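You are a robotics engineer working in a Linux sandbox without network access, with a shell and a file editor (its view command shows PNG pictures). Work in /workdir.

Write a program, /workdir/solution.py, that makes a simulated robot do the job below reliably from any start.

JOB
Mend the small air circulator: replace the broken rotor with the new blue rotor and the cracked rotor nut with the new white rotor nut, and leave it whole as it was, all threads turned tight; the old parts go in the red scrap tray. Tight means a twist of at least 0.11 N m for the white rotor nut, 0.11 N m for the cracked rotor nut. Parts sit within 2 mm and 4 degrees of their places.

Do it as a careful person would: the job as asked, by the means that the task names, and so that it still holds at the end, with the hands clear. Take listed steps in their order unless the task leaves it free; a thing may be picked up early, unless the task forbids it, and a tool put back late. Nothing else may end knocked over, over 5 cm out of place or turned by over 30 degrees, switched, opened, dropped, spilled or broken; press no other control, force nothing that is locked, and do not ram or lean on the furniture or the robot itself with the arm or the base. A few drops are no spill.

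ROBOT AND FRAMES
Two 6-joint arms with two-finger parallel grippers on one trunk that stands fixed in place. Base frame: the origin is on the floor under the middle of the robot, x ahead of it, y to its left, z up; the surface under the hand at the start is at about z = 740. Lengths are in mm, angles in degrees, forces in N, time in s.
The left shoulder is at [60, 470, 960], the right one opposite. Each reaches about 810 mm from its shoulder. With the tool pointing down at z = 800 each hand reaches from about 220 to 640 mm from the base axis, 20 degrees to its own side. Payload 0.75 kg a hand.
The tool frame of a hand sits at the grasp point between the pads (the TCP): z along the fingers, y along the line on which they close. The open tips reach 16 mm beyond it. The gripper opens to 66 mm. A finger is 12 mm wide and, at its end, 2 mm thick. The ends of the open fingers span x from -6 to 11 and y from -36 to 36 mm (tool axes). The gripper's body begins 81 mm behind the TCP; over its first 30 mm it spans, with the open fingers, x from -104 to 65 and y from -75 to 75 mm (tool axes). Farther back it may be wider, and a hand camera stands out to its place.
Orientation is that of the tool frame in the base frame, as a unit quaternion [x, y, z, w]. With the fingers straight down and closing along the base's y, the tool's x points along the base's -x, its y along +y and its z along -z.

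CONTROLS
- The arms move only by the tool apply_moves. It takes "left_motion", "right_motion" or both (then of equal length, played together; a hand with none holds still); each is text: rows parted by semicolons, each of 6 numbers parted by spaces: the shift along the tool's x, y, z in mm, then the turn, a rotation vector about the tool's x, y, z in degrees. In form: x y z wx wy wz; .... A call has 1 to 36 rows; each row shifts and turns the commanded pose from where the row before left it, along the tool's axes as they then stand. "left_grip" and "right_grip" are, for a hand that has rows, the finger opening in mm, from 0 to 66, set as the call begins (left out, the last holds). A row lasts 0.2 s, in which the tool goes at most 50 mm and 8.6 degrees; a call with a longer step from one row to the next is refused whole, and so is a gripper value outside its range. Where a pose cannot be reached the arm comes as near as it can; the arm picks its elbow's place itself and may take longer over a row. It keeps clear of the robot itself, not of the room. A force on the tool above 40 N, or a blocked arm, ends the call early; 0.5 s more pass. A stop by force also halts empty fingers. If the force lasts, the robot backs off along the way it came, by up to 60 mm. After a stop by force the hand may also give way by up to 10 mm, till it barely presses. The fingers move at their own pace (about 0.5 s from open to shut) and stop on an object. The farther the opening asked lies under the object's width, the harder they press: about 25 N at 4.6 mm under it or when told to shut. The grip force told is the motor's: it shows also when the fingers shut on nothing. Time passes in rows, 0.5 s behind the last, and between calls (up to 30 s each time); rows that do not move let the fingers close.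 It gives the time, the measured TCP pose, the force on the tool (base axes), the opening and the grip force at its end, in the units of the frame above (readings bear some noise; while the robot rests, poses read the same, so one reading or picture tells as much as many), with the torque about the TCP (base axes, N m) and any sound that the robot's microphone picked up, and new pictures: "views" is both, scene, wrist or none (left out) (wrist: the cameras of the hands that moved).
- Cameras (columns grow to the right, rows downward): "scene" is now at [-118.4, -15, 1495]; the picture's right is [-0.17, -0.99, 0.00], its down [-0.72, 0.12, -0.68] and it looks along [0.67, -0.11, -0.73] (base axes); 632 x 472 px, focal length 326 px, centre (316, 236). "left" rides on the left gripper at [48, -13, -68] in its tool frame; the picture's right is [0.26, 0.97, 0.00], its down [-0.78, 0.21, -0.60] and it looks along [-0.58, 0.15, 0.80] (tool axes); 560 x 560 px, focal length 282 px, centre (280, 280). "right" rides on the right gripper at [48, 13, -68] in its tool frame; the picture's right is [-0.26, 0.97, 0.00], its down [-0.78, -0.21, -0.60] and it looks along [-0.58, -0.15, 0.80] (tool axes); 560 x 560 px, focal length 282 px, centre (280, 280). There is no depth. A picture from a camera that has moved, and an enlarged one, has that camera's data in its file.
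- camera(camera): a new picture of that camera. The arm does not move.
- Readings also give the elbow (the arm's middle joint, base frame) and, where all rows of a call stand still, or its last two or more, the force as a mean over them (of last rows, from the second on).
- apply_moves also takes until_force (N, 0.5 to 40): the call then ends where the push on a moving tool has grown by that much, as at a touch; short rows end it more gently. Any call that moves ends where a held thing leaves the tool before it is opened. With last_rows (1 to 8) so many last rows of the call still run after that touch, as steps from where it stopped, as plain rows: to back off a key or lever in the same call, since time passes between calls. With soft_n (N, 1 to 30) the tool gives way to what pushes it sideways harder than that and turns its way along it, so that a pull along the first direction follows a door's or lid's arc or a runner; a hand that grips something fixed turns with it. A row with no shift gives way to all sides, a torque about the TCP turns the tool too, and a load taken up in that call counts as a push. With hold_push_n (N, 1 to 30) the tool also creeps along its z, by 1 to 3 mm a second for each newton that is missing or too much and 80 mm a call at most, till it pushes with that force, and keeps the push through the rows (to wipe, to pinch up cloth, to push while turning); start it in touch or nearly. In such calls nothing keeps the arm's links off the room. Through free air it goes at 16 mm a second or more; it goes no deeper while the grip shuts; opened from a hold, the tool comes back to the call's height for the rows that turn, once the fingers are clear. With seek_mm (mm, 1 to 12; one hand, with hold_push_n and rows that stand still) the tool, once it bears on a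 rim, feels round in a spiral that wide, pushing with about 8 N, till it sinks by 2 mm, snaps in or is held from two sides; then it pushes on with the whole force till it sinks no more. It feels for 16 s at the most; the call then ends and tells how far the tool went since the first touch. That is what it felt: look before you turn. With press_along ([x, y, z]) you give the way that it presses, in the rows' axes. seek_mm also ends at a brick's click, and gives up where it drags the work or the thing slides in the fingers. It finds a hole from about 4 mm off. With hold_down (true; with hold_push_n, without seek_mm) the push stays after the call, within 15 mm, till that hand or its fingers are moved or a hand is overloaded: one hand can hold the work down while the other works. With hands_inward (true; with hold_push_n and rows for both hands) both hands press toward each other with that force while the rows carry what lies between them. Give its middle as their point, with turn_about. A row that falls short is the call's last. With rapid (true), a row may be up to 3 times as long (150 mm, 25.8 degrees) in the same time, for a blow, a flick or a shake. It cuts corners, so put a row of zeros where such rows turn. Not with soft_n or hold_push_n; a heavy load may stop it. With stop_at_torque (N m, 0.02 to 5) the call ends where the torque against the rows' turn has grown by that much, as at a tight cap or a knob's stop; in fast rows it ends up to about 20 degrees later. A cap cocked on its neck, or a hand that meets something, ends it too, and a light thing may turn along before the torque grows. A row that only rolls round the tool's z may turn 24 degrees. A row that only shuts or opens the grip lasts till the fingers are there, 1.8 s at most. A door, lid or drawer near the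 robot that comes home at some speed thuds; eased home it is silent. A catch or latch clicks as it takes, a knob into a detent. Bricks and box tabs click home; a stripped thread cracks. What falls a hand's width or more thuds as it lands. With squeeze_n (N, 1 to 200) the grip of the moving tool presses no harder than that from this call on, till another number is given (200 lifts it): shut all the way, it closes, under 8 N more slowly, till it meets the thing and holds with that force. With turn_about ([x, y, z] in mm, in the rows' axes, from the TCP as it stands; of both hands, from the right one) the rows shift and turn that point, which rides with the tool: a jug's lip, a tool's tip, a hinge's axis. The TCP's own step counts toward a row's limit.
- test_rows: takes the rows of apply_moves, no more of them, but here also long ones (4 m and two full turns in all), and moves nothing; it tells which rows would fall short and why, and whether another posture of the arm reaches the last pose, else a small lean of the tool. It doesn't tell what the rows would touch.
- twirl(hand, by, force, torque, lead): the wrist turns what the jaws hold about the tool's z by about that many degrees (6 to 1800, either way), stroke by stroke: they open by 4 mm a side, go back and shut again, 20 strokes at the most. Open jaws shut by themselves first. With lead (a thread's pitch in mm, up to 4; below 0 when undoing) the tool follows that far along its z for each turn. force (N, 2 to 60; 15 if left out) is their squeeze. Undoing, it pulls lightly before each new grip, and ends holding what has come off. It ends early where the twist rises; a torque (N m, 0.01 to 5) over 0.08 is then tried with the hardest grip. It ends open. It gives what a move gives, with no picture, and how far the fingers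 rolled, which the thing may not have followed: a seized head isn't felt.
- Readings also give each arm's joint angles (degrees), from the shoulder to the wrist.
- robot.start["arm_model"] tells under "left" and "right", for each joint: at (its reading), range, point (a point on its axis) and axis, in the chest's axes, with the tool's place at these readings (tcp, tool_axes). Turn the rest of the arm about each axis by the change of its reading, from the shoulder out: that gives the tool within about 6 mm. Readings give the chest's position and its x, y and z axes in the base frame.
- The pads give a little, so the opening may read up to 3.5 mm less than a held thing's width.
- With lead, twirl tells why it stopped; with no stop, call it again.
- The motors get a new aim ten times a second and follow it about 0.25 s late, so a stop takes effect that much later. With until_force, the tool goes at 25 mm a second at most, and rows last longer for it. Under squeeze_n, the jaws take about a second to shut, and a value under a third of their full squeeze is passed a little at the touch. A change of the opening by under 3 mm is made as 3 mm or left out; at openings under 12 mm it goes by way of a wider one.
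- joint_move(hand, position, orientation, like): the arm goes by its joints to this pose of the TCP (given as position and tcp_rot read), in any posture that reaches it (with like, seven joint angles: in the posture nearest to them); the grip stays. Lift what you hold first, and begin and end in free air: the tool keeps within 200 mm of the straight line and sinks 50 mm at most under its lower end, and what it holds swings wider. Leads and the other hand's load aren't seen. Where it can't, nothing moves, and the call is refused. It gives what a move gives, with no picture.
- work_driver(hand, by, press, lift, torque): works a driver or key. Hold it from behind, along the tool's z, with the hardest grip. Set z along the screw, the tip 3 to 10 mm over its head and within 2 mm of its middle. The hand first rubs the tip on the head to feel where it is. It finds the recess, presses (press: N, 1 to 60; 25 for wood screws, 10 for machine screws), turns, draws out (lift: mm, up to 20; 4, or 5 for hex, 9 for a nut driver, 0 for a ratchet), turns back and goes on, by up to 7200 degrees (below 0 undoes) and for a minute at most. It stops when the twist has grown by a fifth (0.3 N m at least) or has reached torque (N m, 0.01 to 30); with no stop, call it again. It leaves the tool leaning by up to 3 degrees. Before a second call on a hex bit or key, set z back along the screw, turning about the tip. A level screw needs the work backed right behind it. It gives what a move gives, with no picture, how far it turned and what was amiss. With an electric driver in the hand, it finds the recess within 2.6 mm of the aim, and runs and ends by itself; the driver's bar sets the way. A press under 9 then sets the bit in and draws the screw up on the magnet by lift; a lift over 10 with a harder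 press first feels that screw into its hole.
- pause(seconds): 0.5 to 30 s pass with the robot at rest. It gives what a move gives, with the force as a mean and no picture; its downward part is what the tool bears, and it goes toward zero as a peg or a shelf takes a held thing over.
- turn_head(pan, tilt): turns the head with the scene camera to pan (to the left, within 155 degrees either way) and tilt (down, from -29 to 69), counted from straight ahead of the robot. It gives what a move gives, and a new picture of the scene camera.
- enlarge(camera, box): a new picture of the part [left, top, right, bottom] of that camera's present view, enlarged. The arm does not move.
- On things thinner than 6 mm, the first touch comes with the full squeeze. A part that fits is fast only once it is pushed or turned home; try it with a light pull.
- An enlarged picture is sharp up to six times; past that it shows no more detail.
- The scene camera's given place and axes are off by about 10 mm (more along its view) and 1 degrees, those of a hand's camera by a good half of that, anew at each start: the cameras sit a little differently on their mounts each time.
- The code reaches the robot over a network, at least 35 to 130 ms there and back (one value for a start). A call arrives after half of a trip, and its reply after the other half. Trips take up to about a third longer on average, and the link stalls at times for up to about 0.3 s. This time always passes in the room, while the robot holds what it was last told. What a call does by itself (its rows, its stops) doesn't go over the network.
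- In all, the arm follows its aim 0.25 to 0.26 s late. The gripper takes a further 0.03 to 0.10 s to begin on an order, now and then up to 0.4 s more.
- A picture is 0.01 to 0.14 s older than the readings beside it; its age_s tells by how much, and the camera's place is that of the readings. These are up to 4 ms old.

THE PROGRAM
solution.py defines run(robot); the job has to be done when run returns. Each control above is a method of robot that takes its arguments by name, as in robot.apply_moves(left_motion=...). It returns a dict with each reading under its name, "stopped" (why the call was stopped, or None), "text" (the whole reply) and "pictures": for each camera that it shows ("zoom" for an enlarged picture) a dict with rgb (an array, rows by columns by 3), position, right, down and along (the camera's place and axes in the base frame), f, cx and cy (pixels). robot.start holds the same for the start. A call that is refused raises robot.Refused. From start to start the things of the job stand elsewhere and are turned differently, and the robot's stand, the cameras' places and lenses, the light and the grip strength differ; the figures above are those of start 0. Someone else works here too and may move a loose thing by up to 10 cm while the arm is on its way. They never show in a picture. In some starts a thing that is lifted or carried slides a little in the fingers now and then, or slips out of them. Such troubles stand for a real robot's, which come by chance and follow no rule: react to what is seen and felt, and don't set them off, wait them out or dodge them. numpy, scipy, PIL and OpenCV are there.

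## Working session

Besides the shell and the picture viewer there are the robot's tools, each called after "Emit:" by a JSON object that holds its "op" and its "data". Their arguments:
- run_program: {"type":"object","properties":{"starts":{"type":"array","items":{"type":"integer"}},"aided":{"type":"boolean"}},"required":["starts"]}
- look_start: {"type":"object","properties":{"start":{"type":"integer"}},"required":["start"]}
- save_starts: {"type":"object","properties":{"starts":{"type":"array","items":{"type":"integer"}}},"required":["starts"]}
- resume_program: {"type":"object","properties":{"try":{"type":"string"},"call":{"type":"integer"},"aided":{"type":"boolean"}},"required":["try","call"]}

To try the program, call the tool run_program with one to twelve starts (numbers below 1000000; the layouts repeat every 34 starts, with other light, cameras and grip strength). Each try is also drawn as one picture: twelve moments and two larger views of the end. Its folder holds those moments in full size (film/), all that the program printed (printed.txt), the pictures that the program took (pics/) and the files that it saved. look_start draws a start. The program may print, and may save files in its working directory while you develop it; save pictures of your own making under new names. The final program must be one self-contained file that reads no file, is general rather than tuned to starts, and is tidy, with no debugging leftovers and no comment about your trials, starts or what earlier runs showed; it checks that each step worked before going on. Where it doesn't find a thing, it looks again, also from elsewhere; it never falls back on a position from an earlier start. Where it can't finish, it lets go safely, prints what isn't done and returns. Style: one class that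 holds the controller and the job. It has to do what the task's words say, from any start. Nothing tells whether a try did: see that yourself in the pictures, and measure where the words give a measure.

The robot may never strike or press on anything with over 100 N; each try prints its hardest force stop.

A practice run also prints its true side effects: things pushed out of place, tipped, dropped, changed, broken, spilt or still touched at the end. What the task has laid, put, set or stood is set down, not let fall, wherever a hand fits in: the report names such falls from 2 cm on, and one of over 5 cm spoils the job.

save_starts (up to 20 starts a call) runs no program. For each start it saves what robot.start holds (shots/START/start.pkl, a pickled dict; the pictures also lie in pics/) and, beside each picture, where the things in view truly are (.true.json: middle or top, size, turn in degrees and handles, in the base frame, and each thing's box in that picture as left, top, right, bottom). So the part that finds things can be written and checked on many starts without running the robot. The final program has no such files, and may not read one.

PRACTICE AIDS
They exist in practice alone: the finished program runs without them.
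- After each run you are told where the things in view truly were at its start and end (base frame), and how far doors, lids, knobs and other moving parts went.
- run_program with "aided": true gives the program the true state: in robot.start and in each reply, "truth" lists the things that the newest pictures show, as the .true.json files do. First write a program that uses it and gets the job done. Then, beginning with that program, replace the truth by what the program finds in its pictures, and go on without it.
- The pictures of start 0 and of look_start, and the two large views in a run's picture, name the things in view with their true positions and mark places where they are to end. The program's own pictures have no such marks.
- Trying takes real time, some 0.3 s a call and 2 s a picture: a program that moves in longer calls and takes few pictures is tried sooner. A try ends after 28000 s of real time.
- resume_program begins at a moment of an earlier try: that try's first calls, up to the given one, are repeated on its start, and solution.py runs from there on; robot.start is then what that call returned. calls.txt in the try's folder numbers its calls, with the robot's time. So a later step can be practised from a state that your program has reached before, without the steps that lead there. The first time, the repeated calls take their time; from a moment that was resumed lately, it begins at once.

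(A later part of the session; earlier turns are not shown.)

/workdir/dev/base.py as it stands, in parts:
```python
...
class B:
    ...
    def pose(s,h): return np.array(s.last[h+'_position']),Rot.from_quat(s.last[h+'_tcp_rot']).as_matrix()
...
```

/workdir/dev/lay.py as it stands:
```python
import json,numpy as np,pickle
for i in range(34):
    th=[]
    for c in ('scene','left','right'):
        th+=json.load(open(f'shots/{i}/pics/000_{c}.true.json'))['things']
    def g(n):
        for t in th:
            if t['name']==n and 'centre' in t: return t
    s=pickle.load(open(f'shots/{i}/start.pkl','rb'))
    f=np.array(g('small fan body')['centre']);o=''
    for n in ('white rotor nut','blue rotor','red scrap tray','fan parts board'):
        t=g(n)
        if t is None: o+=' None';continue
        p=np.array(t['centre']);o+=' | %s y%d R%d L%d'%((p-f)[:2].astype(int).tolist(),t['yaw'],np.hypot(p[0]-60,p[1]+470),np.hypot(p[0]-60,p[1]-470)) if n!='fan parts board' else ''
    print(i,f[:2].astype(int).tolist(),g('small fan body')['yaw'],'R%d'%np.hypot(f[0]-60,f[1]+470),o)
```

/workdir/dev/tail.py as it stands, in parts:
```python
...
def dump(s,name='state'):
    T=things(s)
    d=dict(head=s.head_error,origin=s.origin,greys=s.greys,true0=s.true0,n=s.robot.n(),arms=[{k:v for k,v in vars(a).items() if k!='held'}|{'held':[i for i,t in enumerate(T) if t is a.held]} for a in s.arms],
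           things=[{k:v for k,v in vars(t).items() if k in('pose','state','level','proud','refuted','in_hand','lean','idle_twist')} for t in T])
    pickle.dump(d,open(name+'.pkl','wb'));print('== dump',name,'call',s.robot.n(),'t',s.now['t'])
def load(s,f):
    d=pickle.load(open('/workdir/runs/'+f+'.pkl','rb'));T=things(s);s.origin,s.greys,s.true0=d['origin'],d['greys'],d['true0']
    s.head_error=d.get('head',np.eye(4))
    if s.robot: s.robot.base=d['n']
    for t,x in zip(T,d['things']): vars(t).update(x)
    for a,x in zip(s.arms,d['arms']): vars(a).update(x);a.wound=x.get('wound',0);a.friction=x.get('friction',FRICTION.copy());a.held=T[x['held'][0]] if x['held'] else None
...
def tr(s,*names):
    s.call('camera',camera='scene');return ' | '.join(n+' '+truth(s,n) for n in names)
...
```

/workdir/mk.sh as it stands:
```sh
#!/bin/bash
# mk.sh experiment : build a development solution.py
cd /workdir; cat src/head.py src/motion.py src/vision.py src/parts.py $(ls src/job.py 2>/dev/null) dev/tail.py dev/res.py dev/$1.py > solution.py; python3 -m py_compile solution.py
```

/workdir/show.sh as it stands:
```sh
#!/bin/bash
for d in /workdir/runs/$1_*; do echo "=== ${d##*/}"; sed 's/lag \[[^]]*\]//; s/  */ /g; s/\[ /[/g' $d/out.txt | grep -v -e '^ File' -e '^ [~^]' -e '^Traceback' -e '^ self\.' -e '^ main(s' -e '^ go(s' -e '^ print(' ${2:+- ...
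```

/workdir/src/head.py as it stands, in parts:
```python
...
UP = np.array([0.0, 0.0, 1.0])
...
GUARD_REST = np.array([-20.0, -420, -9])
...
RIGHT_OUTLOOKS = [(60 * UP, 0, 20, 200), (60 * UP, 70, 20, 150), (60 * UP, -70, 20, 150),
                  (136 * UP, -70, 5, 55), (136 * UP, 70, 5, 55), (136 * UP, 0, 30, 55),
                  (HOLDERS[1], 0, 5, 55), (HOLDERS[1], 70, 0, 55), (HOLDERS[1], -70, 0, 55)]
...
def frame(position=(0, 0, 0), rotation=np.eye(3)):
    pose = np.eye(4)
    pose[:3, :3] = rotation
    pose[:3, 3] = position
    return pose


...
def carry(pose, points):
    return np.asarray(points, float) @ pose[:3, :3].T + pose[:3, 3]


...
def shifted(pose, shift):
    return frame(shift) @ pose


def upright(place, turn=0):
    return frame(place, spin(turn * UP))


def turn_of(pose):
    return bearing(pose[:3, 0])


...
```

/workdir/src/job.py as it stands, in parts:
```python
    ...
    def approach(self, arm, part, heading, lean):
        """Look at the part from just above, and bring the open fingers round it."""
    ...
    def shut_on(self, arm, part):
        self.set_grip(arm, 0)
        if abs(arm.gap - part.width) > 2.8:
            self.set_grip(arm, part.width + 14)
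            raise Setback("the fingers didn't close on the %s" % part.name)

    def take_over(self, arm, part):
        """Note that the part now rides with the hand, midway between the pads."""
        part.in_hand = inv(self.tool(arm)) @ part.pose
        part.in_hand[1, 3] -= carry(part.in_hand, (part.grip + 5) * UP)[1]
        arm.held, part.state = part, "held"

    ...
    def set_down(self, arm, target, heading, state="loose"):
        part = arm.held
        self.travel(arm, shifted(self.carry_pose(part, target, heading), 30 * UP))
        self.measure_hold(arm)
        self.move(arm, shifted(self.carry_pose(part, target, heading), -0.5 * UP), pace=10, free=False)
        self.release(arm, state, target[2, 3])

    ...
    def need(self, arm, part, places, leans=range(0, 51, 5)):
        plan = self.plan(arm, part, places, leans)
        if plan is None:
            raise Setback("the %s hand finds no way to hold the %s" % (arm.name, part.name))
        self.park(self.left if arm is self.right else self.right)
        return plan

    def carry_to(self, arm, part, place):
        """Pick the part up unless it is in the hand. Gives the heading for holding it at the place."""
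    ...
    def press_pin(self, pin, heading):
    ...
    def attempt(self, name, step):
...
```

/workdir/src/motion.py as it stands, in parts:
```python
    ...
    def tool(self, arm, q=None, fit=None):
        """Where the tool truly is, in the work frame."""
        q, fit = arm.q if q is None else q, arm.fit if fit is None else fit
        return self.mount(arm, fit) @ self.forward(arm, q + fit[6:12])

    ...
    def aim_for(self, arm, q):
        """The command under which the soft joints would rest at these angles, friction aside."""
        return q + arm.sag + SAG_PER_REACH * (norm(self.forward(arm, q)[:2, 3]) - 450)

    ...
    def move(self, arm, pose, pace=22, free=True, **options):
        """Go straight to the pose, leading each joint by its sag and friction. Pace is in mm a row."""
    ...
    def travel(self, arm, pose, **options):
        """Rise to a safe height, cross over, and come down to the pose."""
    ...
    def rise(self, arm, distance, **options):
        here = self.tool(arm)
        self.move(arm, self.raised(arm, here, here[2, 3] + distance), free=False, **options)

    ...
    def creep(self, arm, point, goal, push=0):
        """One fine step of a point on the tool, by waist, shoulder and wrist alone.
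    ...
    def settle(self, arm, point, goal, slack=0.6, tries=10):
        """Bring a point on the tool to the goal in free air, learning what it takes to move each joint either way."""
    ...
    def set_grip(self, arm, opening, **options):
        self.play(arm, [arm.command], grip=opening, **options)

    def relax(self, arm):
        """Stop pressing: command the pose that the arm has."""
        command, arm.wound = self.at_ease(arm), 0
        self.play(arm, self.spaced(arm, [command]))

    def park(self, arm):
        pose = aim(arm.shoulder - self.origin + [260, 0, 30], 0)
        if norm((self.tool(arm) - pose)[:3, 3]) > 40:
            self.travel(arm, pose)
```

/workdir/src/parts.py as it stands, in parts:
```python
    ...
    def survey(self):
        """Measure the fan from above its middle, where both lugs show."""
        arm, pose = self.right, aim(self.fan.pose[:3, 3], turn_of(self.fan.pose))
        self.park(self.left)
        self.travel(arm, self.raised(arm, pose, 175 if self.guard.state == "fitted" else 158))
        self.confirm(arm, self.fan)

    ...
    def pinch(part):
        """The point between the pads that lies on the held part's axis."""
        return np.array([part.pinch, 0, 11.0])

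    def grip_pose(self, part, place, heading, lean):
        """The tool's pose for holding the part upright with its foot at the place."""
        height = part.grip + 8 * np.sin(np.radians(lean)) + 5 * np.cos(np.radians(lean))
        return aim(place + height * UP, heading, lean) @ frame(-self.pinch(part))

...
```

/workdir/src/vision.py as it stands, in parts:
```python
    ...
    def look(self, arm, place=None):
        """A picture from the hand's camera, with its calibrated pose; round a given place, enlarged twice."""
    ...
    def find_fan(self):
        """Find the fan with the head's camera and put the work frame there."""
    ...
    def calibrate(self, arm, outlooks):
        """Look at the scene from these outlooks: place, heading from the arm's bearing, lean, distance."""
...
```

```bash
cd /workdir && python3 dev/lay.py; python3 dev/t_plan.py; cat dev/off.py dev/sub.py
```

```text
0 [470, -235] -90.0 R472  | [-144, 2] y18 R356 L751 | [50, 174] y-90 R615 L702 | [-20, 354] y-90 R706 L524
1 [420, -85] -90.0 R527  | [-41, -150] y-95 R396 L773 | [50, 174] y-90 R693 L559 | [-20, 354] y-90 R813 L394
2 [470, -185] -90.0 R499  | [-180, -186] y149 R250 L871 | [50, 174] y-90 R649 L665 | [-20, 354] y-90 R748 L492
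3 [420, -185] -90.0 R459  | [-27, -188] y-152 R346 L906 | [50, 174] y-90 R615 L632 | [-20, 354] y-90 R723 L454
4 [520, -235] -90.0 R516  | [-92, -202] y-89 R369 L978 | [50, 174] y-90 R653 L736 | [-20, 354] y-90 R735 L562
5 [470, -135] -90.0 R529  | [-167, -65] y144 R363 L712 | [50, 174] y-90 R686 L630 | [-20, 354] y-90 R791 L463
6 [420, -85] -90.0 R527  | [37, -177] y-146 R448 L832 | [50, 174] y-90 R693 L559 | [-20, 354] y-90 R813 L394
7 [470, -35] -90.0 R597  | [-160, -192] y81 R348 L740 | [50, 174] y-90 R763 L566 | [-20, 354] y-90 R880 L418
8 [470, -135] -90.0 R529  | [-88, 141] y24 R574 L564 | [50, 174] y-90 R686 L630 | [-20, 354] y-90 R791 L463
9 [420, -185] -90.0 R459  | [7, -161] y66 R387 L894 | [50, 174] y-90 R615 L632 | [-20, 354] y-90 R723 L454
10 [470, -135] -90.0 R529  | [-153, -87] y149 R357 L738 | [50, 174] y-90 R686 L630 | [-20, 354] y-90 R791 L463
11 [420, -135] -90.0 R491  | [-147, -81] y-54 R331 L718 | [-49, 191] y97 R611 L517 | [-20, 354] y-90 R768 L422
12 [520, -235] -90.0 R516  | [-21, -162] y-98 R445 L971 | [50, 174] y-90 R653 L736 | [-20, 354] y-90 R735 L562
13 [420, -85] -90.0 R527  | [-94, -169] y68 R342 L771 | [50, 174] y-90 R693 L559 | [-20, 354] y-90 R813 L394
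14 [420, -235] -90.0 R429  | [-37, -172] y135 R329 L934 | [50, 174] y-90 R579 L670 | [-20, 354] y-90 R680 L488
15 [420, -85] -90.0 R527  | [39, -183] y150 R447 L838 | [50, 174] y-90 R693 L559 | [-20, 354] y-90 R813 L394
16 [470, -135] -90.0 R529  | [-169, 24] y-113 R432 L629 | [50, 174] y-90 R686 L630 | [-20, 354] y-90 R791 L463
17 [520, -185] -90.0 R541  | [-133, 70] y53 R482 L670 | [50, 174] y-90 R686 L701 | [-20, 354] y-90 R775 L533
18 [470, -135] -90.0 R529  | [-173, -36] y-9 R381 L683 | [50, 174] y-90 R686 L630 | [-20, 354] y-90 R791 L463
19 [420, -85] -90.0 R527  | [-21, -180] y4 R396 L809 | [50, 174] y-90 R693 L559 | [-20, 354] y-90 R813 L394
20 [470, -85] -90.0 R562  | [-135, -22] y-148 R455 L639 | [29, 183] y-90 R717 L575 | [-20, 354] y-90 R835 L438
21 [420, -185] -90.0 R459  | [-57, 164] y14 R541 L576 | [50, 174] y-90 R615 L632 | [-20, 354] y-90 R723 L454
22 [520, -185] -90.0 R541  | [-115, -143] y-147 R373 L869 | [50, 174] y-90 R686 L701 | [-20, 354] y-90 R775 L533
23 [420, -185] -90.0 R459  | [-24, -134] y-69 R368 L857 | [50, 174] y-90 R615 L632 | [-20, 354] y-90 R723 L454
24 [470, -185] -90.0 R499  | [-30, -183] y33 R393 L920 | [50, 174] y-90 R649 L665 | [-20, 354] y-90 R748 L492
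25 [420, -85] -90.0 R527  | [-141, -138] y-132 R330 L726 | [50, 174] y-90 R693 L559 | [-20, 354] y-90 R813 L394
26 [470, -35] -90.0 R597  | [20, -178] y-116 R500 L807 | [50, 174] y-90 R763 L566 | [-20, 354] y-90 R880 L418
27 [470, -135] -90.0 R529  | [-157, -78] y137 R360 L728 | [50, 174] y-90 R686 L630 | [-20, 354] y-90 R791 L463
28 [470, -85] -90.0 R562  | [13, -137] y-46 R490 L811 | [50, 174] y-90 R723 L597 | [-20, 354] y-90 R835 L438
29 [420, -85] -90.0 R527  | [-32, -179] y84 R387 L803 | [50, 174] y-90 R693 L559 | [-20, 354] y-90 R813 L394
30 [570, -185] -90.0 R584  | [16, -135] y122 R546 L949 | [-2, 183] y-4 R690 L693 | [-20, 354] y-90 R805 L575
31 [520, -135] -90.0 R569  | [-154, -193] y-154 R337 L854 | [-35, 185] y99 R671 L597 | [-20, 354] y-90 R817 L506
32 [470, -135] -90.0 R529  | [-178, -121] y9 R315 L762 | [50, 174] y-90 R686 L630 | [-20, 354] y-90 R791 L463
33 [470, -35] -90.0 R597  | [-149, 30] y66 R533 L541 | [50, 174] y-90 R763 L566 | [-20, 354] y-90 R880 L418
0 [ 470 -235] sw0 | [ 50 174] direct 10 h0 | [-144  2] direct 0 h105
1 [420 -85] sw0 | [ 50 174] relay [0, None] | [ -41 -150] direct 5 h60
2 [ 470 -185] sw0 | [ 50 174] direct 20 h0 | [-180 -186] direct 0 h0
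3 [ 420 -185] sw0 | [ 50 174] direct 10 h0 | [ -27 -188] direct 0 h0
4 [ 520 -235] sw0 | [ 50 174] direct 20 h0 | [ -92 -202] direct 0 h-15
5 [ 470 -135] sw0 | [ 50 174] relay [15, 30] | [-167 -65] direct 0 h15
6 [420 -85] sw0 | [ 50 174] relay [0, None] | [ 37 -177] direct 0 h-45
7 [470 -35] sw12 | [ 50 174] relay [0, None] | [-160 -192] direct 10 h-30
8 [ 470 -135] sw0 | [ 50 174] relay [15, 30] | [-88 141] direct 0 h45
9 [ 420 -185] sw0 | [ 50 174] direct 10 h0 | [  7 -161] direct 0 h-120
10 [ 470 -135] sw0 | [ 50 174] relay [15, 30] | [-153 -87] direct 0 h30
11 [ 420 -135] sw0 | [-49 191] direct 10 h0 | [-147 -81] direct 0 h30
12 [ 520 -235] sw0 | [ 50 174] direct 20 h0 | [ -21 -162] direct 0 h-75
13 [420 -85] sw0 | [ 50 174] relay [0, None] | [ -94 -169] direct 0 h-30
14 [ 420 -235] sw0 | [ 50 174] direct 0 h0 | [ -37 -172] direct 0 h15
15 [420 -85] sw0 | [ 50 174] relay [0, None] | [ 39 -183] direct 0 h0
16 [ 470 -135] sw0 | [ 50 174] relay [15, 30] | [-169  24] direct 0 h-15
17 [ 520 -185] sw0 | [ 50 174] relay [35, None] | [-133  70] direct 0 h75
18 [ 470 -135] sw0 | [ 50 174] relay [15, 30] | [-173 -36] direct 0 h15
19 [420 -85] sw0 | [ 50 174] relay [0, None] | [ -21 -180] direct 0 h0
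20 [470 -85] sw0 | [ 29 183] relay [0, None] | [-135 -22] direct 5 h-15
21 [ 420 -185] sw0 | [ 50 174] direct 10 h0 | [-57 164] direct 0 h30
22 [ 520 -185] sw0 | [ 50 174] relay [35, None] | [-115 -143] direct 0 h75
23 [ 420 -185] sw0 | [ 50 174] direct 10 h0 | [ -24 -134] direct 10 h0
24 [ 470 -185] sw0 | [ 50 174] direct 20 h0 | [ -30 -183] direct 0 h15
25 [420 -85] sw0 | [ 50 174] relay [0, None] | [-141 -138] direct 0 h30
26 [470 -35] sw12 | [ 50 174] relay [0, None] | [ 20 -178] direct 10 h15
27 [ 470 -135] sw0 | [ 50 174] relay [15, 30] | [-157 -78] direct 0 h29
28 [470 -85] sw0 | [ 50 174] relay [5, None] | [ 13 -137] direct 10 h30
29 [420 -85] sw0 | [ 50 174] relay [0, None] | [ -32 -179] direct 0 h0
30 [ 570 -185] sw8 | [ -2 183] relay [30, 40] | [ 16 -135] direct 5 h60
31 [ 520 -135] sw0 | [-35 185] relay [5, 25] | [-154 -193] direct 0 h0
32 [ 470 -135] sw0 | [ 50 174] relay [15, 30] | [-178 -121] direct 0 h0
33 [470 -35] sw12 | [ 50 174] relay [0, None] | [-149  30] direct 10 h-30
"""offline helpers"""
import sys,pickle,glob,subprocess,numpy as np,cv2
sys.path.insert(0,'/workdir')
src=''.join(open('/workdir/src/%s.py'%n).read() for n in('head','motion','vision','parts','job'))+open('/workdir/dev/tail.py').read()
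exec(src)
def mk(run):
    L=pickle.load(open('/workdir/runs/%s/log.pkl'%run,'rb'))
    st=L[0][2]
    if 'arm_model' not in st: st=dict(st,arm_model=pickle.load(open('/workdir/shots/0/start.pkl','rb'))['arm_model'])
    s=Mender(SimpleNamespace(start=st));s.robot=None
    return s,L
def lview(f):
    d=pickle.load(open(f,'rb'));v=SimpleNamespace(**d['view']);v.image=cv2.imdecode(d['png'],1)[...,::-1].astype(np.float32)/d['grey'];v.hidden=cv2.imdecode(d['hid'],0);return d,v
def sub(p,*pairs):
    p='/workdir/src/%s.py'%p if '/' not in p else p
    t=open(p).read()
    for a,b in zip(pairs[::2],pairs[1::2]):
        assert t.count(a)==1,(p,t.count(a),a)
        t=t.replace(a,b)
    open(p,'w').write(t)
```

```bash
cd /workdir && cp -r src src_v1 && cat > dev/w1.py <<'EOF'
def loosen(s,pin):
    arm=s.right
    plan=s.need(arm,pin,[pin.pose[:3,3]]);pin.lean=plan.lean
    s.approach(arm,pin,plan.headings[0],plan.lean)
    point=s.pinch(pin);place=carry(s.grip_pose(pin,pin.pose[:3,3],0,pin.lean),point)
    for push in (8,12,16,6,10,20):
        s.sound=''
        s.set_grip(arm,pin.width+3.5)
        s.creep(arm,point,place-6*UP,push)
        low=carry(s.tool(arm),point)
        s.shut_on(arm,pin)
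        s.creep(arm,point,low+UP)
        s.set_grip(arm,pin.width+6)
        print('   try',push,s.sound,tr(s,'guard pin'))
        if 'pop' in s.sound: break
    s.set_grip(arm,pin.width+14);s.rise(arm,30)
    print('   loose',tr(s,'guard pin'))
    return plan.headings[0]
def main(s):
    s.park(s.left);s.park(s.right);s.find_fan();s.calibrate(s.right,RIGHT_OUTLOOKS[:6]);print()
    hs=[loosen(s,p) for p in s.pins]
    dump(s,'s02')
    s.carry_to(s.right,s.guard,GUARD_REST)
    print('lifted',tr(s,'guard pin','guard'))
    s.set_down(s.right,upright(GUARD_REST,turn_of(s.fan.pose)),None)
    print('aside',tr(s,'guard pin','guard'))
    for k in range(3):
        s.attempt('guard',s.fit_guard)
        print('refit',tr(s,'guard pin','guard'))
        s.survey()
        if k<2:
            s.carry_to(s.right,s.guard,GUARD_REST);s.set_down(s.right,upright(GUARD_REST,turn_of(s.fan.pose)),None)
            print('aside',tr(s,'guard pin','guard'))
    for p,h in zip(s.pins,hs):
        s.sound='';s.press_pin(p,h);print('pressed',s.sound,tr(s,'guard pin','guard'))
    s.park(s.right)
EOF
./mk.sh w1
```

```text
(no output)
```

Emit:
{"op": "run_program", "data": {"starts": [9,0,14,3], "aided": true}}

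```text
start 9: the program ran to its end; ended at 147 s after 125 calls; force stops 1, the hardest at 58 N; side effects: sf body was pushed out of place; sf guard is still touched; picture: runs/051_start9/film.png
truly, at the start (base frame, mm): blue rotor middle [470.0, -11.0, 763.0], turned -90.0 degrees; front guard middle [420.0, -185.0, 864.0], turned -90.0 degrees; white rotor nut middle [427.0, -346.0, 758.0], turned 66.0 degrees; guard pin middle [420.0, -93.0, 854.0], turned -90.0 degrees; guard pin middle [420.0, -277.0, 854.0], turned -90.0 degrees; broken rotor middle [413.0, -188.0, 835.0], turned -90.0 degrees; red scrap tray top [400.0, 169.0, 753.0], turned -90.0 degrees; small fan body middle [420.0, -185.0, 804.0], turned -90.0 degrees; fan parts board middle [400.0, -120.0, 750.0], turned -90.0 degrees; red scrap tray middle [400.0, 169.0, 760.0], turned -90.0 degrees; small air circulator leaflet middle [708.0, -196.0, 873.0], turned -97.0 degrees
truly, at the end (base frame, mm): blue rotor middle [470.0, -11.0, 763.0], turned -90.0 degrees; front guard middle [392.0, -602.0, 855.0], turned -90.0 degrees; white rotor nut middle [427.0, -348.0, 758.0], turned 66.0 degrees; guard pin middle [392.0, -510.0, 846.0], turned -94.0 degrees; guard pin middle [391.0, -693.0, 845.0], turned -89.0 degrees; broken rotor middle [385.0, -605.0, 826.0], turned -91.0 degrees; red scrap tray top [400.0, 169.0, 753.0], turned -90.0 degrees; small fan body middle [392.0, -601.0, 795.0], turned -90.0 degrees; red scrap tray middle [400.0, 169.0, 760.0], turned -90.0 degrees

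start 0: the program ran to its end; ended at 404 s after 410 calls; force stops 0; side effects: sf guard is still touched; picture: runs/051_start0/film.png
truly, at the start (base frame, mm): blue rotor middle [520.0, -61.0, 763.0], turned -90.0 degrees; front guard middle [470.0, -235.0, 864.0], turned -90.0 degrees; white rotor nut middle [326.0, -233.0, 758.0], turned 18.0 degrees; guard pin middle [470.0, -143.0, 854.0], turned -90.0 degrees; guard pin middle [470.0, -327.0, 854.0], turned -90.0 degrees; broken rotor middle [463.0, -238.0, 835.0], turned -90.0 degrees; cracked rotor nut middle [470.0, -235.0, 858.0], turned -90.0 degrees; red scrap tray top [450.0, 119.0, 753.0], turned -90.0 degrees; small fan body middle [470.0, -235.0, 804.0], turned -90.0 degrees; red scrap tray middle [450.0, 119.0, 760.0], turned -90.0 degrees; fan parts board middle [450.0, -170.0, 750.0], turned -90.0 degrees
truly, at the end (base frame, mm): blue rotor middle [520.0, -61.0, 763.0], turned -90.0 degrees; front guard middle [470.0, -235.0, 883.0], turned -94.0 degrees; white rotor nut middle [326.0, -233.0, 758.0], turned 18.0 degrees; guard pin middle [478.0, -143.0, 873.0], turned -106.0 degrees; guard pin middle [464.0, -327.0, 873.0], turned -81.0 degrees; broken rotor middle [462.0, -239.0, 835.0], turned -91.0 degrees; cracked rotor nut middle [469.0, -236.0, 858.0], turned -92.0 degrees; red scrap tray top [450.0, 119.0, 753.0], turned -90.0 degrees; small fan body middle [469.0, -236.0, 804.0], turned -92.0 degrees; fan parts board middle [450.0, -170.0, 750.0], turned -90.0 degrees; small air circulator leaflet middle [754.0, -249.0, 873.0], turned -91.0 degrees; red scrap tray middle [450.0, 119.0, 760.0], turned -90.0 degrees

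start 14: the program ran to its end; ended at 536 s after 499 calls; force stops 0; side effects: none; picture: runs/051_start14/film.png
truly, at the start (base frame, mm): blue rotor middle [470.0, -61.0, 763.0], turned -90.0 degrees; front guard middle [420.0, -235.0, 864.0], turned -90.0 degrees; white rotor nut middle [383.0, -407.0, 758.0], turned 135.0 degrees; guard pin middle [420.0, -143.0, 854.0], turned -90.0 degrees; guard pin middle [420.0, -327.0, 854.0], turned -90.0 degrees; broken rotor middle [413.0, -238.0, 835.0], turned -90.0 degrees; red scrap tray top [400.0, 119.0, 753.0], turned -90.0 degrees; fan parts board middle [400.0, -170.0, 750.0], turned -90.0 degrees; small fan body middle [420.0, -235.0, 804.0], turned -90.0 degrees; red scrap tray middle [400.0, 119.0, 760.0], turned -90.0 degrees
truly, at the end (base frame, mm): blue rotor middle [470.0, -61.0, 763.0], turned -90.0 degrees; front guard middle [420.0, -237.0, 864.0], turned -90.0 degrees; white rotor nut middle [383.0, -407.0, 758.0], turned 135.0 degrees; guard pin middle [422.0, -150.0, 859.0], turned -78.0 degrees; guard pin middle [420.0, -333.0, 859.0], turned -104.0 degrees; broken rotor middle [413.0, -239.0, 835.0], turned -89.0 degrees; cracked rotor nut middle [420.0, -236.0, 858.0], turned -90.0 degrees; red scrap tray top [400.0, 119.0, 753.0], turned -90.0 degrees; small fan body middle [420.0, -236.0, 804.0], turned -90.0 degrees; fan parts board middle [400.0, -170.0, 750.0], turned -90.0 degrees; red scrap tray middle [400.0, 119.0, 760.0], turned -90.0 degrees

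start 3: the program ran to its end; ended at 111 s after 93 calls; force stops 0; side effects: none; picture: runs/051_start3/film.png
truly, at the start (base frame, mm): blue rotor middle [470.0, -11.0, 763.0], turned -90.0 degrees; front guard middle [420.0, -185.0, 864.0], turned -90.0 degrees; white rotor nut middle [393.0, -373.0, 758.0], turned -152.0 degrees; guard pin middle [420.0, -93.0, 854.0], turned -90.0 degrees; guard pin middle [420.0, -277.0, 854.0], turned -90.0 degrees; broken rotor middle [413.0, -188.0, 835.0], turned -90.0 degrees; cracked rotor nut middle [420.0, -185.0, 858.0], turned -90.0 degrees; red scrap tray top [400.0, 169.0, 753.0], turned -90.0 degrees; red scrap tray middle [400.0, 169.0, 760.0], turned -90.0 degrees; fan parts board middle [400.0, -120.0, 750.0], turned -90.0 degrees; small fan body middle [420.0, -185.0, 804.0], turned -90.0 degrees
truly, at the end (base frame, mm): blue rotor middle [470.0, -11.0, 763.0], turned -90.0 degrees; front guard middle [419.0, -184.0, 864.0], turned -90.0 degrees; white rotor nut middle [393.0, -373.0, 758.0], turned -152.0 degrees; guard pin middle [418.0, -93.0, 855.0], turned -89.0 degrees; guard pin middle [418.0, -274.0, 858.0], turned -100.0 degrees; broken rotor middle [412.0, -188.0, 835.0], turned -89.0 degrees; red scrap tray top [400.0, 169.0, 753.0], turned -90.0 degrees; small fan body middle [419.0, -185.0, 804.0], turned -89.0 degrees; fan parts board middle [400.0, -120.0, 750.0], turned -90.0 degrees; small air circulator leaflet middle [711.0, -205.0, 873.0], turned -84.0 degrees; red scrap tray middle [400.0, 169.0, 760.0], turned -90.0 degrees
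```

```bash
cd /workdir && ./show.sh 051 'creep\|settle\|approach\|shut\|loc ' 170
```

```text
=== 051_start0
185/0.86 189/0.81 319/0.91 96/0.91 85/1.00 63/0.61 
 SOUND 29 pop
 SOUND 31 snap
 try 8 snap guard pin [0, 92, 93] y0 t0 [0, -92, 93] y1 t0
 try 12 guard pin [0, 92, 93] y0 t0 [0, -92, 93] y1 t0
 try 16 guard pin [0, 92, 93] y0 t0 [0, -92, 93] y1 t0
 try 6 guard pin [0, 92, 93] y0 t0 [0, -92, 93] y1 t0
 try 10 guard pin [1, 92, 93] y0 t0 [-1, -92, 93] y1 t0
 try 20 guard pin [1, 92, 93] y0 t0 [-1, -92, 93] y2 t0
 loose guard pin [1, 92, 93] y0 t0 [-1, -92, 93] y2 t0
 SOUND 75 pop
 try 8 pop guard pin [1, 91, 94] y-1 t0 [-1, -92, 93] y2 t0
 loose guard pin [1, 91, 94] y-1 t0 [-1, -92, 93] y2 t0
== dump s02 call 81 t 103.6
 SOUND 90 pop
lifted guard pin [-1, 93, 112] y-2 t1 [-2, -91, 110] y2 t1 | guard [-2, 1, 110] y0 t1
 95 hold guard h81 s0.63 o3 d [0.6 -1.6 -0.3] [-0.9 -0.4 2.5] [-20.5 -419.8 17.4] y-0.3 t1.5 T [-20, -420, 16] y-3 t1
aside guard pin [-13, -329, -9] y-4 t1 [-22, -513, -9] y-2 t1 | guard [-17, -421, -9] y-3 t0
 113 hold guard h88 s0.70 o0 d [-0. -0.1 0.2] [-0.1 -0.1 0.1] [-2.7 -1.9 116. ] y-1.5 t0.4 T [-3, -2, 115] y-4 t0
While guard: the guard doesn't go into its place.
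 179 hold guard h81 s0.64 o0 d [0.3 0.7 0.2] [0.5 -0.2 -0.1] [-1.6 -0.9 116.7] y-1.8 t0.7 T [-1, -1, 116] y-4 t1
While guard: the guard doesn't go into its place.
 258 hold guard h88 s0.70 o0 d [-0.1 0. -0.2] [0.1 0.1 -0. ] [-0.9 -0.8 114.4] y-1.3 t0.2 T [-1, -1, 114] y-4 t0
While guard: the guard doesn't go into its place.
 334 hold guard h86 s0.68 o0 d [-0.1 0.2 0.1] [0.1 0. 0. ] [-1.2 -1.6 116. ] y-1.8 t0.4 T [-1, -2, 116] y-4 t0
While guard: the guard doesn't go into its place.
refit guard pin [4, 90, 101] y-16 t2 [-8, -94, 102] y9 t2 | guard [-2, -2, 101] y-4 t2
 410 NOLOC fan h8 s0.89 o0 [-4.9 -9.7 0. ] y-1.6 t0.0 T [-1, -1, 0] y-2 t0
 s.survey()
 raise Setback("the %s isn't seen where it should be" % thing.name)
<run_path>.Setback: the fan isn't seen where it should be
real time 636 cpu 7
=== 051_start14
185/0.92 179/0.79 326/0.93 95/0.89 84/1.00 58/0.56 
 SOUND 29 pop
 SOUND 31 snap
 try 8 snap guard pin [0, 92, 93] y0 t0 [0, -92, 93] y1 t0
 try 12 guard pin [0, 92, 93] y0 t0 [0, -92, 93] y1 t0
 try 16 guard pin [0, 92, 93] y0 t0 [0, -92, 93] y1 t0
 try 6 guard pin [0, 91, 93] y0 t0 [0, -93, 93] y1 t0
 SOUND 55 pop
 try 10 pop guard pin [0, 91, 93] y0 t0 [0, -93, 94] y1 t0
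 loose guard pin [0, 91, 93] y0 t0 [0, -93, 94] y1 t0
 SOUND 69 pop
 SOUND 71 snap
 try 8 snap guard pin [0, 91, 93] y0 t0 [0, -93, 94] y2 t0
 SOUND 77 pop
 try 12 pop guard pin [0, 91, 96] y1 t3 [-1, -93, 94] y-12 t0
 loose guard pin [0, 91, 96] y1 t3 [-1, -93, 94] y-12 t0
== dump s02 call 81 t 102.9
lifted guard pin [-2, 89, 112] y11 t1 [-2, -95, 113] y-11 t1 | guard [-2, -3, 113] y0 t1
 95 hold guard h77 s0.60 o0 d [0. -0. -0.8] [0.2 0.1 0.3] [-21.6 -421.3 21.6] y0.3 t0.3 T [-20, -422, 22] y-1 t0
aside guard pin [-20, -327, -9] y10 t1 [-22, -511, -9] y-12 t0 | guard [-21, -420, -9] y-1 t0
 113 hold guard h83 s0.63 o0 d [-0.2 0. -1. ] [-0.1 0.1 0.1] [-1.1 -1.5 114.8] y0.7 t0.3 T [-1, -1, 114] y-2 t0
While guard: the guard doesn't go into its place.
 184 hold guard h80 s0.62 o1 d [0.3 2.2 0.2] [1.5 -0.2 -0. ] [-1.2 0.4 112.9] y-0.1 t2.4 T [0, 0, 109] y-2 t2
refit guard pin [1, 92, 94] y11 t0 [0, -92, 94] y-11 t0 | guard [0, 0, 94] y0 t0
 234 hold guard h83 s0.65 o1 d [0.3 -0.1 -0.6] [0.4 0.1 -0.1] [-20.1 -419.7 20.5] y0.5 t0.4 T [-19, -421, 21] y0 t0
aside guard pin [-19, -328, -9] y11 t0 [-21, -512, -9] y-12 t0 | guard [-20, -420, -9] y-1 t0
 252 NOHOLD guard h78 s0.60 o0 d [-0. 0. 0.] [0. 0. 0.] [-1.2 -0.9 115.1] y-0.1 t0.3 T [0, -1, 114] y-1 t0
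While guard: the guard isn't seen in the fingers.
 254 hold guard h80 s0.62 o0 d [-0.1 0. -2.2] [-0.5 0.2 0.5] [0.3 0.4 115.9] y1.9 t0.5 T [1, 0, 115] y-1 t1
While guard: the guard doesn't go into its place.
 326 hold guard h82 s0.63 o0 d [-0.1 0.4 0.4] [0.1 -0. -0. ] [-1.2 -1.2 116.1] y-0.3 t0.7 T [-1, -1, 115] y-3 t1
While guard: the guard doesn't go into its place.
 386 hold guard h80 s0.62 o0 d [0.3 1.5 0.3] [1.1 -0.2 -0.1] [-4.3 -0.9 115.2] y-0.1 t2.0 T [-3, -1, 112] y-2 t2
refit guard pin [1, 92, 94] y10 t0 [-1, -92, 94] y-11 t0 | guard [0, 0, 94] y0 t0
 440 hold guard h78 s0.60 o0 d [0.2 -0.1 0.2] [-0.2 0.1 0.1] [-21.5 -420.3 23.2] y-0.4 t0.3 T [-20, -422, 24] y0 t0
aside guard pin [-21, -329, -10] y11 t3 [-20, -513, -10] y-11 t4 | guard [-20, -421, -9] y0 t0
 460 hold guard h80 s0.62 o0 d [-0. 0. -0.1] [0.4 0.3 0.6] [-1.4 -0.8 115.6] y0.1 t0.2 T [-1, -1, 115] y0 t0
refit guard pin [4, 88, 93] y6 t35 [0, -97, 94] y-14 t36 | guard [0, 0, 94] y0 t0
pressed guard pin [4, 87, 93] y6 t35 [0, -98, 94] y-14 t33 | guard [0, -2, 94] y0 t0
pressed guard pin [2, 85, 95] y12 t39 [0, -98, 94] y-14 t31 | guard [0, -2, 94] y0 t0
real time 791 cpu 10
=== 051_start3
194/0.93 169/0.80 311/0.90 83/0.88 78/1.00 63/0.61 
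 SOUND 29 pop
 try 8 pop guard pin [0, -92, 94] y1 t0
 loose guard pin [0, -92, 94] y1 t0
 SOUND 46 pop
 SOUND 48 snap
 try 8 snap guard pin [0, 92, 93] y0 t0
 SOUND 52 pop
 SOUND 54 snap
 try 12 snap guard pin [1, 92, 93] y0 t0
 try 16 guard pin [1, 92, 93] y0 t0
 try 6 guard pin [1, 92, 93] y0 t0
 try 10 guard pin [1, 92, 93] y0 t0
 try 20 guard pin [1, 92, 93] y1 t0
 loose guard pin [1, 92, 93] y1 t0
== dump s02 call 82 t 99.4
 STOP 93 apply_moves stopped in row 4 (right hand): the held thing left the tool; the commanded pose is now the measured one
 LOSE guard [-0. 2.7 113.5] y-0.2 t0.1
 s.carry_to(s.right,s.guard,GUARD_REST)
 return self.follow(arm, path, free, **options)
 if not self.play(arm, self.spaced(arm, commands, 3 if options.get("rapid") else 1), **options):
 raise Setback("the %s slipped out of the fingers" % part.name)
<run_path>.Setback: the guard slipped out of the fingers
real time 168 cpu 3
=== 051_start9
177/0.90 160/0.80 281/0.92 85/0.91 77/0.99 66/0.66 
 SOUND 29 pop
 SOUND 30 snap
 try 8 snap guard pin [0, 92, 93] y0 t0 [0, -92, 93] y0 t0
 try 12 guard pin [0, 92, 93] y0 t0 [0, -92, 93] y0 t0
 try 16 guard pin [1, 91, 93] y-1 t0 [0, -93, 93] y0 t0
 SOUND 47 pop
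 SOUND 49 snap
 try 6 snap guard pin [2, 91, 93] y-1 t0 [-1, -93, 93] y0 t0
 try 10 guard pin [3, 91, 93] y-1 t0 [-1, -93, 93] y0 t0
 try 20 guard pin [3, 91, 93] y-1 t0 [-1, -93, 93] y0 t0
 loose guard pin [3, 91, 93] y-1 t0 [-1, -93, 93] y0 t0
 SOUND 76 pop
 SOUND 78 snap
 try 8 snap guard pin [2, 91, 93] y-1 t0
 try 12 guard pin [3, 91, 93] y-1 t0
 try 16 guard pin [3, 91, 93] y-1 t0
 try 6 guard pin [1, 91, 93] y-3 t0
 try 10 guard pin [1, 91, 93] y-4 t0
 try 20 guard pin [1, 91, 93] y-4 t0
 loose guard pin [1, 91, 93] y-4 t0
== dump s02 call 112 t 129.4
lifted guard pin [-3, 87, 98] y-4 t2 [-4, -97, 102] y1 t2 | guard [-4, -5, 97] y0 t2
 STOP 125 apply_moves stopped in row 6 (right hand): the force on the tool passed its limit at 58 N (the readings are from after the
 s.set_down(s.right,upright(GUARD_REST,turn_of(s.fan.pose)),None)
 raise Setback("the %s arm was stopped on its way" % arm.name)
<run_path>.Setback: the right arm was stopped on its way
real time 294 cpu 3
```

```bash
cd /workdir && sed 's/lag \[[^]]*\]//; s/  */ /g; s/\[ /[/g' runs/051_start14/out.txt | awk '/^ 440 hold/{p=1} p' | cut -c1-150 | head -24; sed 's/lag \[[^]]*\]//; s/  */ /g; s/\[ /[/g' runs/051_start9/out.txt | head -32 | cut -c1-150; ls runs/051_start14/*.jpg | tail -8
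```

```text
 440 hold guard h78 s0.60 o0 d [0.2 -0.1 0.2] [-0.2 0.1 0.1] [-21.5 -420.3 23.2] y-0.4 t0.3 T [-20, -422, 24] y0 t0
aside guard pin [-21, -329, -10] y11 t3 [-20, -513, -10] y-11 t4 | guard [-20, -421, -9] y0 t0
 447 loc fan h137 s0.83 o0 [-0.4 -0.5 -0.1] y-0.4 t0.1 T [0, -1, 0] y0 t0
 447 approach right guard hd -0 lean 0
 450 loc guard h37 s1.00 o1 [-21.8 -420.2 -9.6] y-0.1 t0.0 T [-20, -421, -9] y0 t0
 shut 455 pt [-22.7 -420. 28.1] F [-1.5 0.8 0.4] Mz 0.01 gap 40.6
 460 hold guard h80 s0.62 o0 d [-0. 0. -0.1] [0.4 0.3 0.6] [-1.4 -0.8 115.6] y0.1 t0.2 T [-1, -1, 115] y0 t0
 settle [-2.1 -1.2 1.7] 4 [0.9 0.3 -0.4] [0. 0.2 -1. ] fr [32 55 55 10 29 25]
 466 creep [-0.4 -0.6 99.9] 0 err [-0.7 2. 3.4] Fz 0.4
 467 creep [-0.2 -0.4 94.9] 0 err [-0.2 0.9 3.6] Fz 3.1
 468 creep [-0.2 -0.4 94.9] 1.5 err [-0. 0.7 1.3] Fz 0.9
 469 creep [-0.2 -0.4 91.9] 0 err [0.1 0.6 2.5] Fz 5.0
refit guard pin [4, 88, 93] y6 t35 [0, -97, 94] y-14 t36 | guard [0, 0, 94] y0 t0
 475 loc fan h75 s0.66 o0 [0. 0.2 -0.2] y-1.7 t0.1 T [0, -1, 0] y0 t0
 481 creep [-2.7 -91.9 114.2] 0 err [0.7 0.9 0.7] Fz 1.3
 482 creep [-2.7 -91.9 114.2] 2.6666666666666665 err [-0.2 1.5 -1.1] Fz 2.4
 483 creep [-2.7 -91.9 114.2] 0 err [-1. 1.1 -0.7] Fz -2.0
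 484 creep [-2.7 -91.9 114.2] 0 err [0.1 1.2 -0.5] Fz -1.3
pressed guard pin [4, 87, 93] y6 t35 [0, -98, 94] y-14 t33 | guard [0, -2, 94] y0 t0
 492 creep [2.8 92. 114.4] 0 err [-1.9 1.2 0.6] Fz 1.4
 493 creep [2.8 92. 114.4] 2.6666666666666665 err [-1.5 1.6 -2.6] Fz 2.2
 494 creep [2.8 92. 114.4] 0 err [-1.6 1.2 -2. ] Fz -0.5
 495 creep [2.8 92. 114.4] 0 err [-1.4 1.2 -1.8] Fz -0.5
pressed guard pin [2, 85, 95] y12 t39 [0, -98, 94] y-14 t31 | guard [0, -2, 94] y0 t0
177/0.90 160/0.80 281/0.92 85/0.91 77/0.99 66/0.66 
 20 approach right guard pin hd 0 lean 0
 23 loc fan h33 s1.00 o0 [-0.1 0.4 -0.2] y0.2 t0.0 T [0, 0, 0] y0 t0
 24 loc guard pin h38 s1.00 o0 [0.1 -91.6 93.1] y0.2 t0.0 T [0, -92, 93] y0 t0
 28 creep [0.1 -91.6 108.6] 8 err [0.7 -1. 0.4] Fz 9.1
 SOUND 29 pop
 shut 29 pt [1. -91.3 109.1] F [0.6 0. 8.8] Mz 0.04 gap 14.1
 SOUND 30 snap
 30 creep [0.8 -92.7 110.1] 0 err [0. 1.1 -0.5] Fz -5.7
 try 8 snap guard pin [0, 92, 93] y0 t0 [0, -92, 93] y0 t0
 34 creep [0.1 -91.6 108.6] 12 err [0.2 -1. 0.4] Fz 13.7
 shut 35 pt [0.3 -91.2 109. ] F [-1.6 0.1 14.2] Mz -0.11 gap 14.4
 36 creep [0.2 -92.6 110. ] 0 err [-0.2 1.3 -0.6] Fz -2.2
 try 12 guard pin [0, 92, 93] y0 t0 [0, -92, 93] y0 t0
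 40 creep [0.1 -91.6 108.6] 16 err [1. -1.5 -0.3] Fz 20.0
 shut 41 pt [1.4 -92.2 108.5] F [-5.3 -5.5 34.3] Mz -0.40 gap 14.8
 42 creep [1.1 -93.2 109.4] 0 err [0.1 1.1 -0.3] Fz -3.8
 try 16 guard pin [1, 91, 93] y-1 t0 [0, -93, 93] y0 t0
 46 creep [0.1 -91.6 108.6] 6 err [2.3 -1.8 0.6] Fz 7.3
 SOUND 47 pop
 shut 47 pt [1.9 -92.3 109.1] F [-0.6 -1.4 6.1] Mz 0.07 gap 14.1
 48 creep [2.3 -93.5 110.2] 0 err [-0.8 0.7 -0.8] Fz -3.6
 SOUND 49 snap
 try 6 snap guard pin [2, 91, 93] y-1 t0 [-1, -93, 93] y0 t0
 52 creep [0.1 -91.6 108.6] 10 err [1.7 -1.7 0.3] Fz 10.0
 shut 53 pt [1.7 -93.1 108.9] F [-0.3 -1.3 9.8] Mz -0.08 gap 14.1
 54 creep [1.8 -93.3 110. ] 0 err [-0.3 0.1 -0.7] Fz -6.1
 try 10 guard pin [3, 91, 93] y-1 t0 [-1, -93, 93] y0 t0
 58 creep [0.1 -91.6 108.6] 20 err [0.6 -2. -0.4] Fz 21.4
 shut 59 pt [0.6 -92.7 108.4] F [1.8 0.5 21.6] Mz -0.02 gap 14.4
 60 creep [0.6 -93.7 109.2] 0 err [-0.6 0.7 -0.2] Fz -1.9
 try 20 guard pin [3, 91, 93] y-1 t0 [-1, -93, 93] y0 t0
runs/051_start14/o_427_fan.jpg
runs/051_start14/o_429_fan.jpg
runs/051_start14/o_430_guard.jpg
runs/051_start14/o_440_held_guard.jpg
runs/051_start14/o_447_fan.jpg
runs/051_start14/o_450_guard.jpg
runs/051_start14/o_460_held_guard.jpg
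runs/051_start14/o_475_fan.jpg
```

```bash
cd /workdir && cat > dev/w2.py <<'EOF'
def main(s):
    load(s,'051_start14/s02');a=s.right
    a.command=s.aim_for(a,a.q);a.in_step=False
    print('before',tr(s,'guard pin','guard'))
    s.guard.pose=frame(94*UP)
    pose=s.grip_pose(s.guard,94*UP,0,0)
    s.travel(a,shifted(pose,30*UP),grip=55);s.look(a);s.move(a,pose);s.settle(a,s.pinch(s.guard),carry(pose,s.pinch(s.guard)),1,4);s.relax(a);s.shut_on(a,s.guard);s.take_over(a,s.guard)
    s.look(a)
    for d in (4,4,6,10):
        s.rise(a,d);print('lift',tr(s,'guard pin','guard'))
    s.look(a)
    s.move(a,shifted(s.tool(a),[0,8,0]),pace=30);s.move(a,shifted(s.tool(a),[0,-8,0]),pace=30);print('shake',tr(s,'guard pin','guard'))
EOF
./mk.sh w2; grep -n "^47[3-6]" runs/051_start14/calls.txt | cut -c1-120
```

```text
473:473 505.1 s apply_moves
474:474 506.1 s apply_moves
475:475 506.2 s camera
476:476 508.6 s apply_moves
```

Emit:
{"op": "resume_program", "data": {"try": "051_start14", "call": 475, "aided": true}}

```text
start 14: the program ran to its end; ended at 525 s after 24 calls; force stops 0; side effects: sf guard is still touched; picture: runs/052_start14/film.png
truly, at the start (base frame, mm): blue rotor middle [470.0, -61.0, 763.0], turned -90.0 degrees; front guard middle [420.0, -235.0, 864.0], turned -90.0 degrees; white rotor nut middle [383.0, -407.0, 758.0], turned 135.0 degrees; guard pin middle [420.0, -143.0, 854.0], turned -90.0 degrees; guard pin middle [420.0, -327.0, 854.0], turned -90.0 degrees; broken rotor middle [413.0, -238.0, 835.0], turned -90.0 degrees; red scrap tray top [400.0, 119.0, 753.0], turned -90.0 degrees; fan parts board middle [400.0, -170.0, 750.0], turned -90.0 degrees; small fan body middle [420.0, -235.0, 804.0],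 turned -90.0 degrees; red scrap tray middle [400.0, 119.0, 760.0], turned -90.0 degrees
truly, at the end (base frame, mm): blue rotor middle [470.0, -61.0, 763.0], turned -90.0 degrees; front guard middle [418.0, -244.0, 876.0], turned -90.0 degrees; white rotor nut middle [383.0, -407.0, 758.0], turned 135.0 degrees; guard pin middle [422.0, -155.0, 869.0], turned -86.0 degrees; guard pin middle [417.0, -341.0, 873.0], turned -105.0 degrees; broken rotor middle [413.0, -239.0, 835.0], turned -89.0 degrees; cracked rotor nut middle [420.0, -236.0, 858.0], turned -90.0 degrees; red scrap tray top [400.0, 119.0, 753.0], turned -90.0 degrees; small fan body middle [420.0, -236.0, 804.0], turned -90.0 degrees; fan parts board middle [400.0, -170.0, 750.0], turned -90.0 degrees; small air circulator leaflet middle [717.0, -255.0, 873.0], turned -96.0 degrees; red scrap tray middle [400.0, 119.0, 760.0], turned -90.0 degrees
```

```bash
cd /workdir && ./show.sh 052 'creep\|settle\|approach\|shut\|loc ' 170; ls runs/052*/pics; cat mont.py
```

```text
=== 052_start14
before guard pin [4, 88, 93] y6 t35 [0, -97, 94] y-14 t36 | guard [0, 0, 94] y0 t0
lift guard pin [4, 88, 95] y5 t35 [-1, -97, 97] y-14 t35 | guard [0, 0, 95] y0 t0
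lift guard pin [4, 87, 97] y5 t35 [-1, -98, 99] y-14 t35 | guard [0, -1, 97] y0 t1
lift guard pin [2, 86, 100] y5 t35 [-2, -99, 103] y-14 t35 | guard [-2, -2, 100] y0 t1
lift guard pin [1, 85, 107] y5 t35 [-3, -100, 111] y-14 t35 | guard [-3, -4, 106] y0 t1
shake guard pin [2, 80, 103] y4 t35 [-3, -106, 108] y-15 t34 | guard [-2, -9, 101] y0 t2
real time 25 cpu 2
521_right.json
521_right.png
522_scene.json
522_scene.png
526_right.json
526_right.png
533_right.json
533_right.png
535_scene.json
535_scene.png
537_scene.json
537_scene.png
539_scene.json
539_scene.png
541_scene.json
541_scene.png
542_right.json
542_right.png
545_scene.json
545_scene.png
import sys
from PIL import Image, ImageDraw
def mont(out,files,cols=2,scale=1):
    ims=[Image.open(f).convert('RGB') for f in files]
    ims=[i.resize((int(i.width*scale),int(i.height*scale)),Image.LANCZOS) for i in ims]
    w=max(i.width for i in ims);h=max(i.height for i in ims)
    W=Image.new('RGB',(w*cols,h*((len(ims)+cols-1)//cols)))
    for k,i in enumerate(ims):
        ImageDraw.Draw(i).text((3,3),files[k].replace('runs/','').replace('/pics',''),fill=(0,255,0))
        W.paste(i,(w*(k%cols),h*(k//cols)))
    W.save(out)
if __name__=='__main__':
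    mont('/workdir/pics/m.png',sys.argv[3:],int(sys.argv[1]),float(sys.argv[2]))
```

```bash
cd /workdir && python3 mont.py 2 1 runs/052_start14/pics/526_right.png runs/052_start14/pics/533_right.png
```

```text
(no output)
```

View /workdir/pics/m.png

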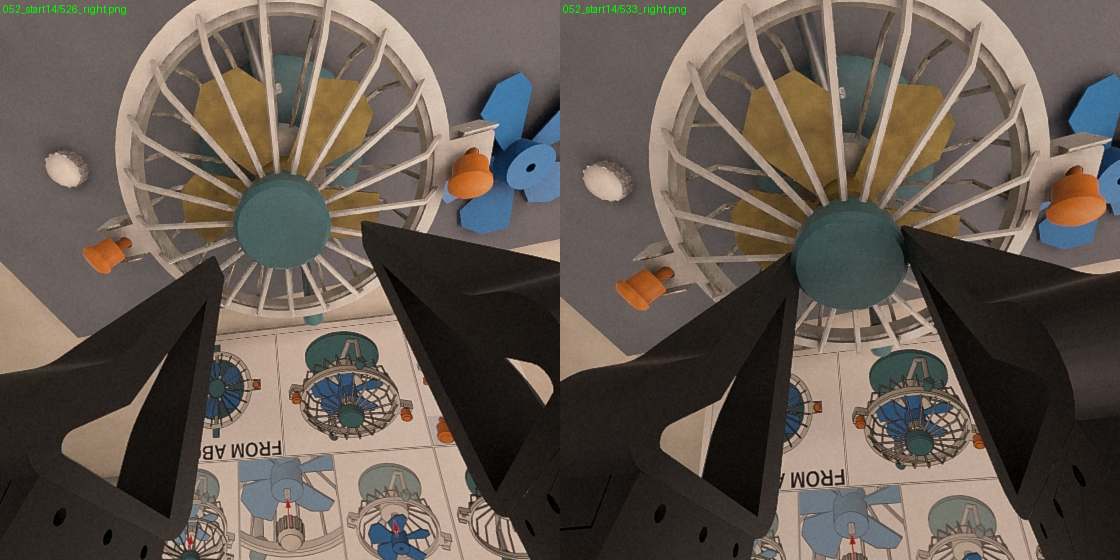

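```bash
cd /workdir && grep -h -B3 -A2 "LOSE" runs/0[2-4]*/out.txt | sed 's/lag \[[^]]*\]//; s/  */ /g; s/\[ /[/g' | cut -c1-200 | head -50; grep -l LOSE runs/*/out.txt; grep -l "left the tool" runs/*/out.txt
```

```text
runs/051_start3/out.txt
runs/024_start0/out.txt
runs/029_start0/out.txt
runs/040_start5/out.txt
runs/041_start9/out.txt
runs/046_start5/out.txt
runs/049_start17/out.txt
runs/049_start26/out.txt
runs/051_start3/out.txt
```

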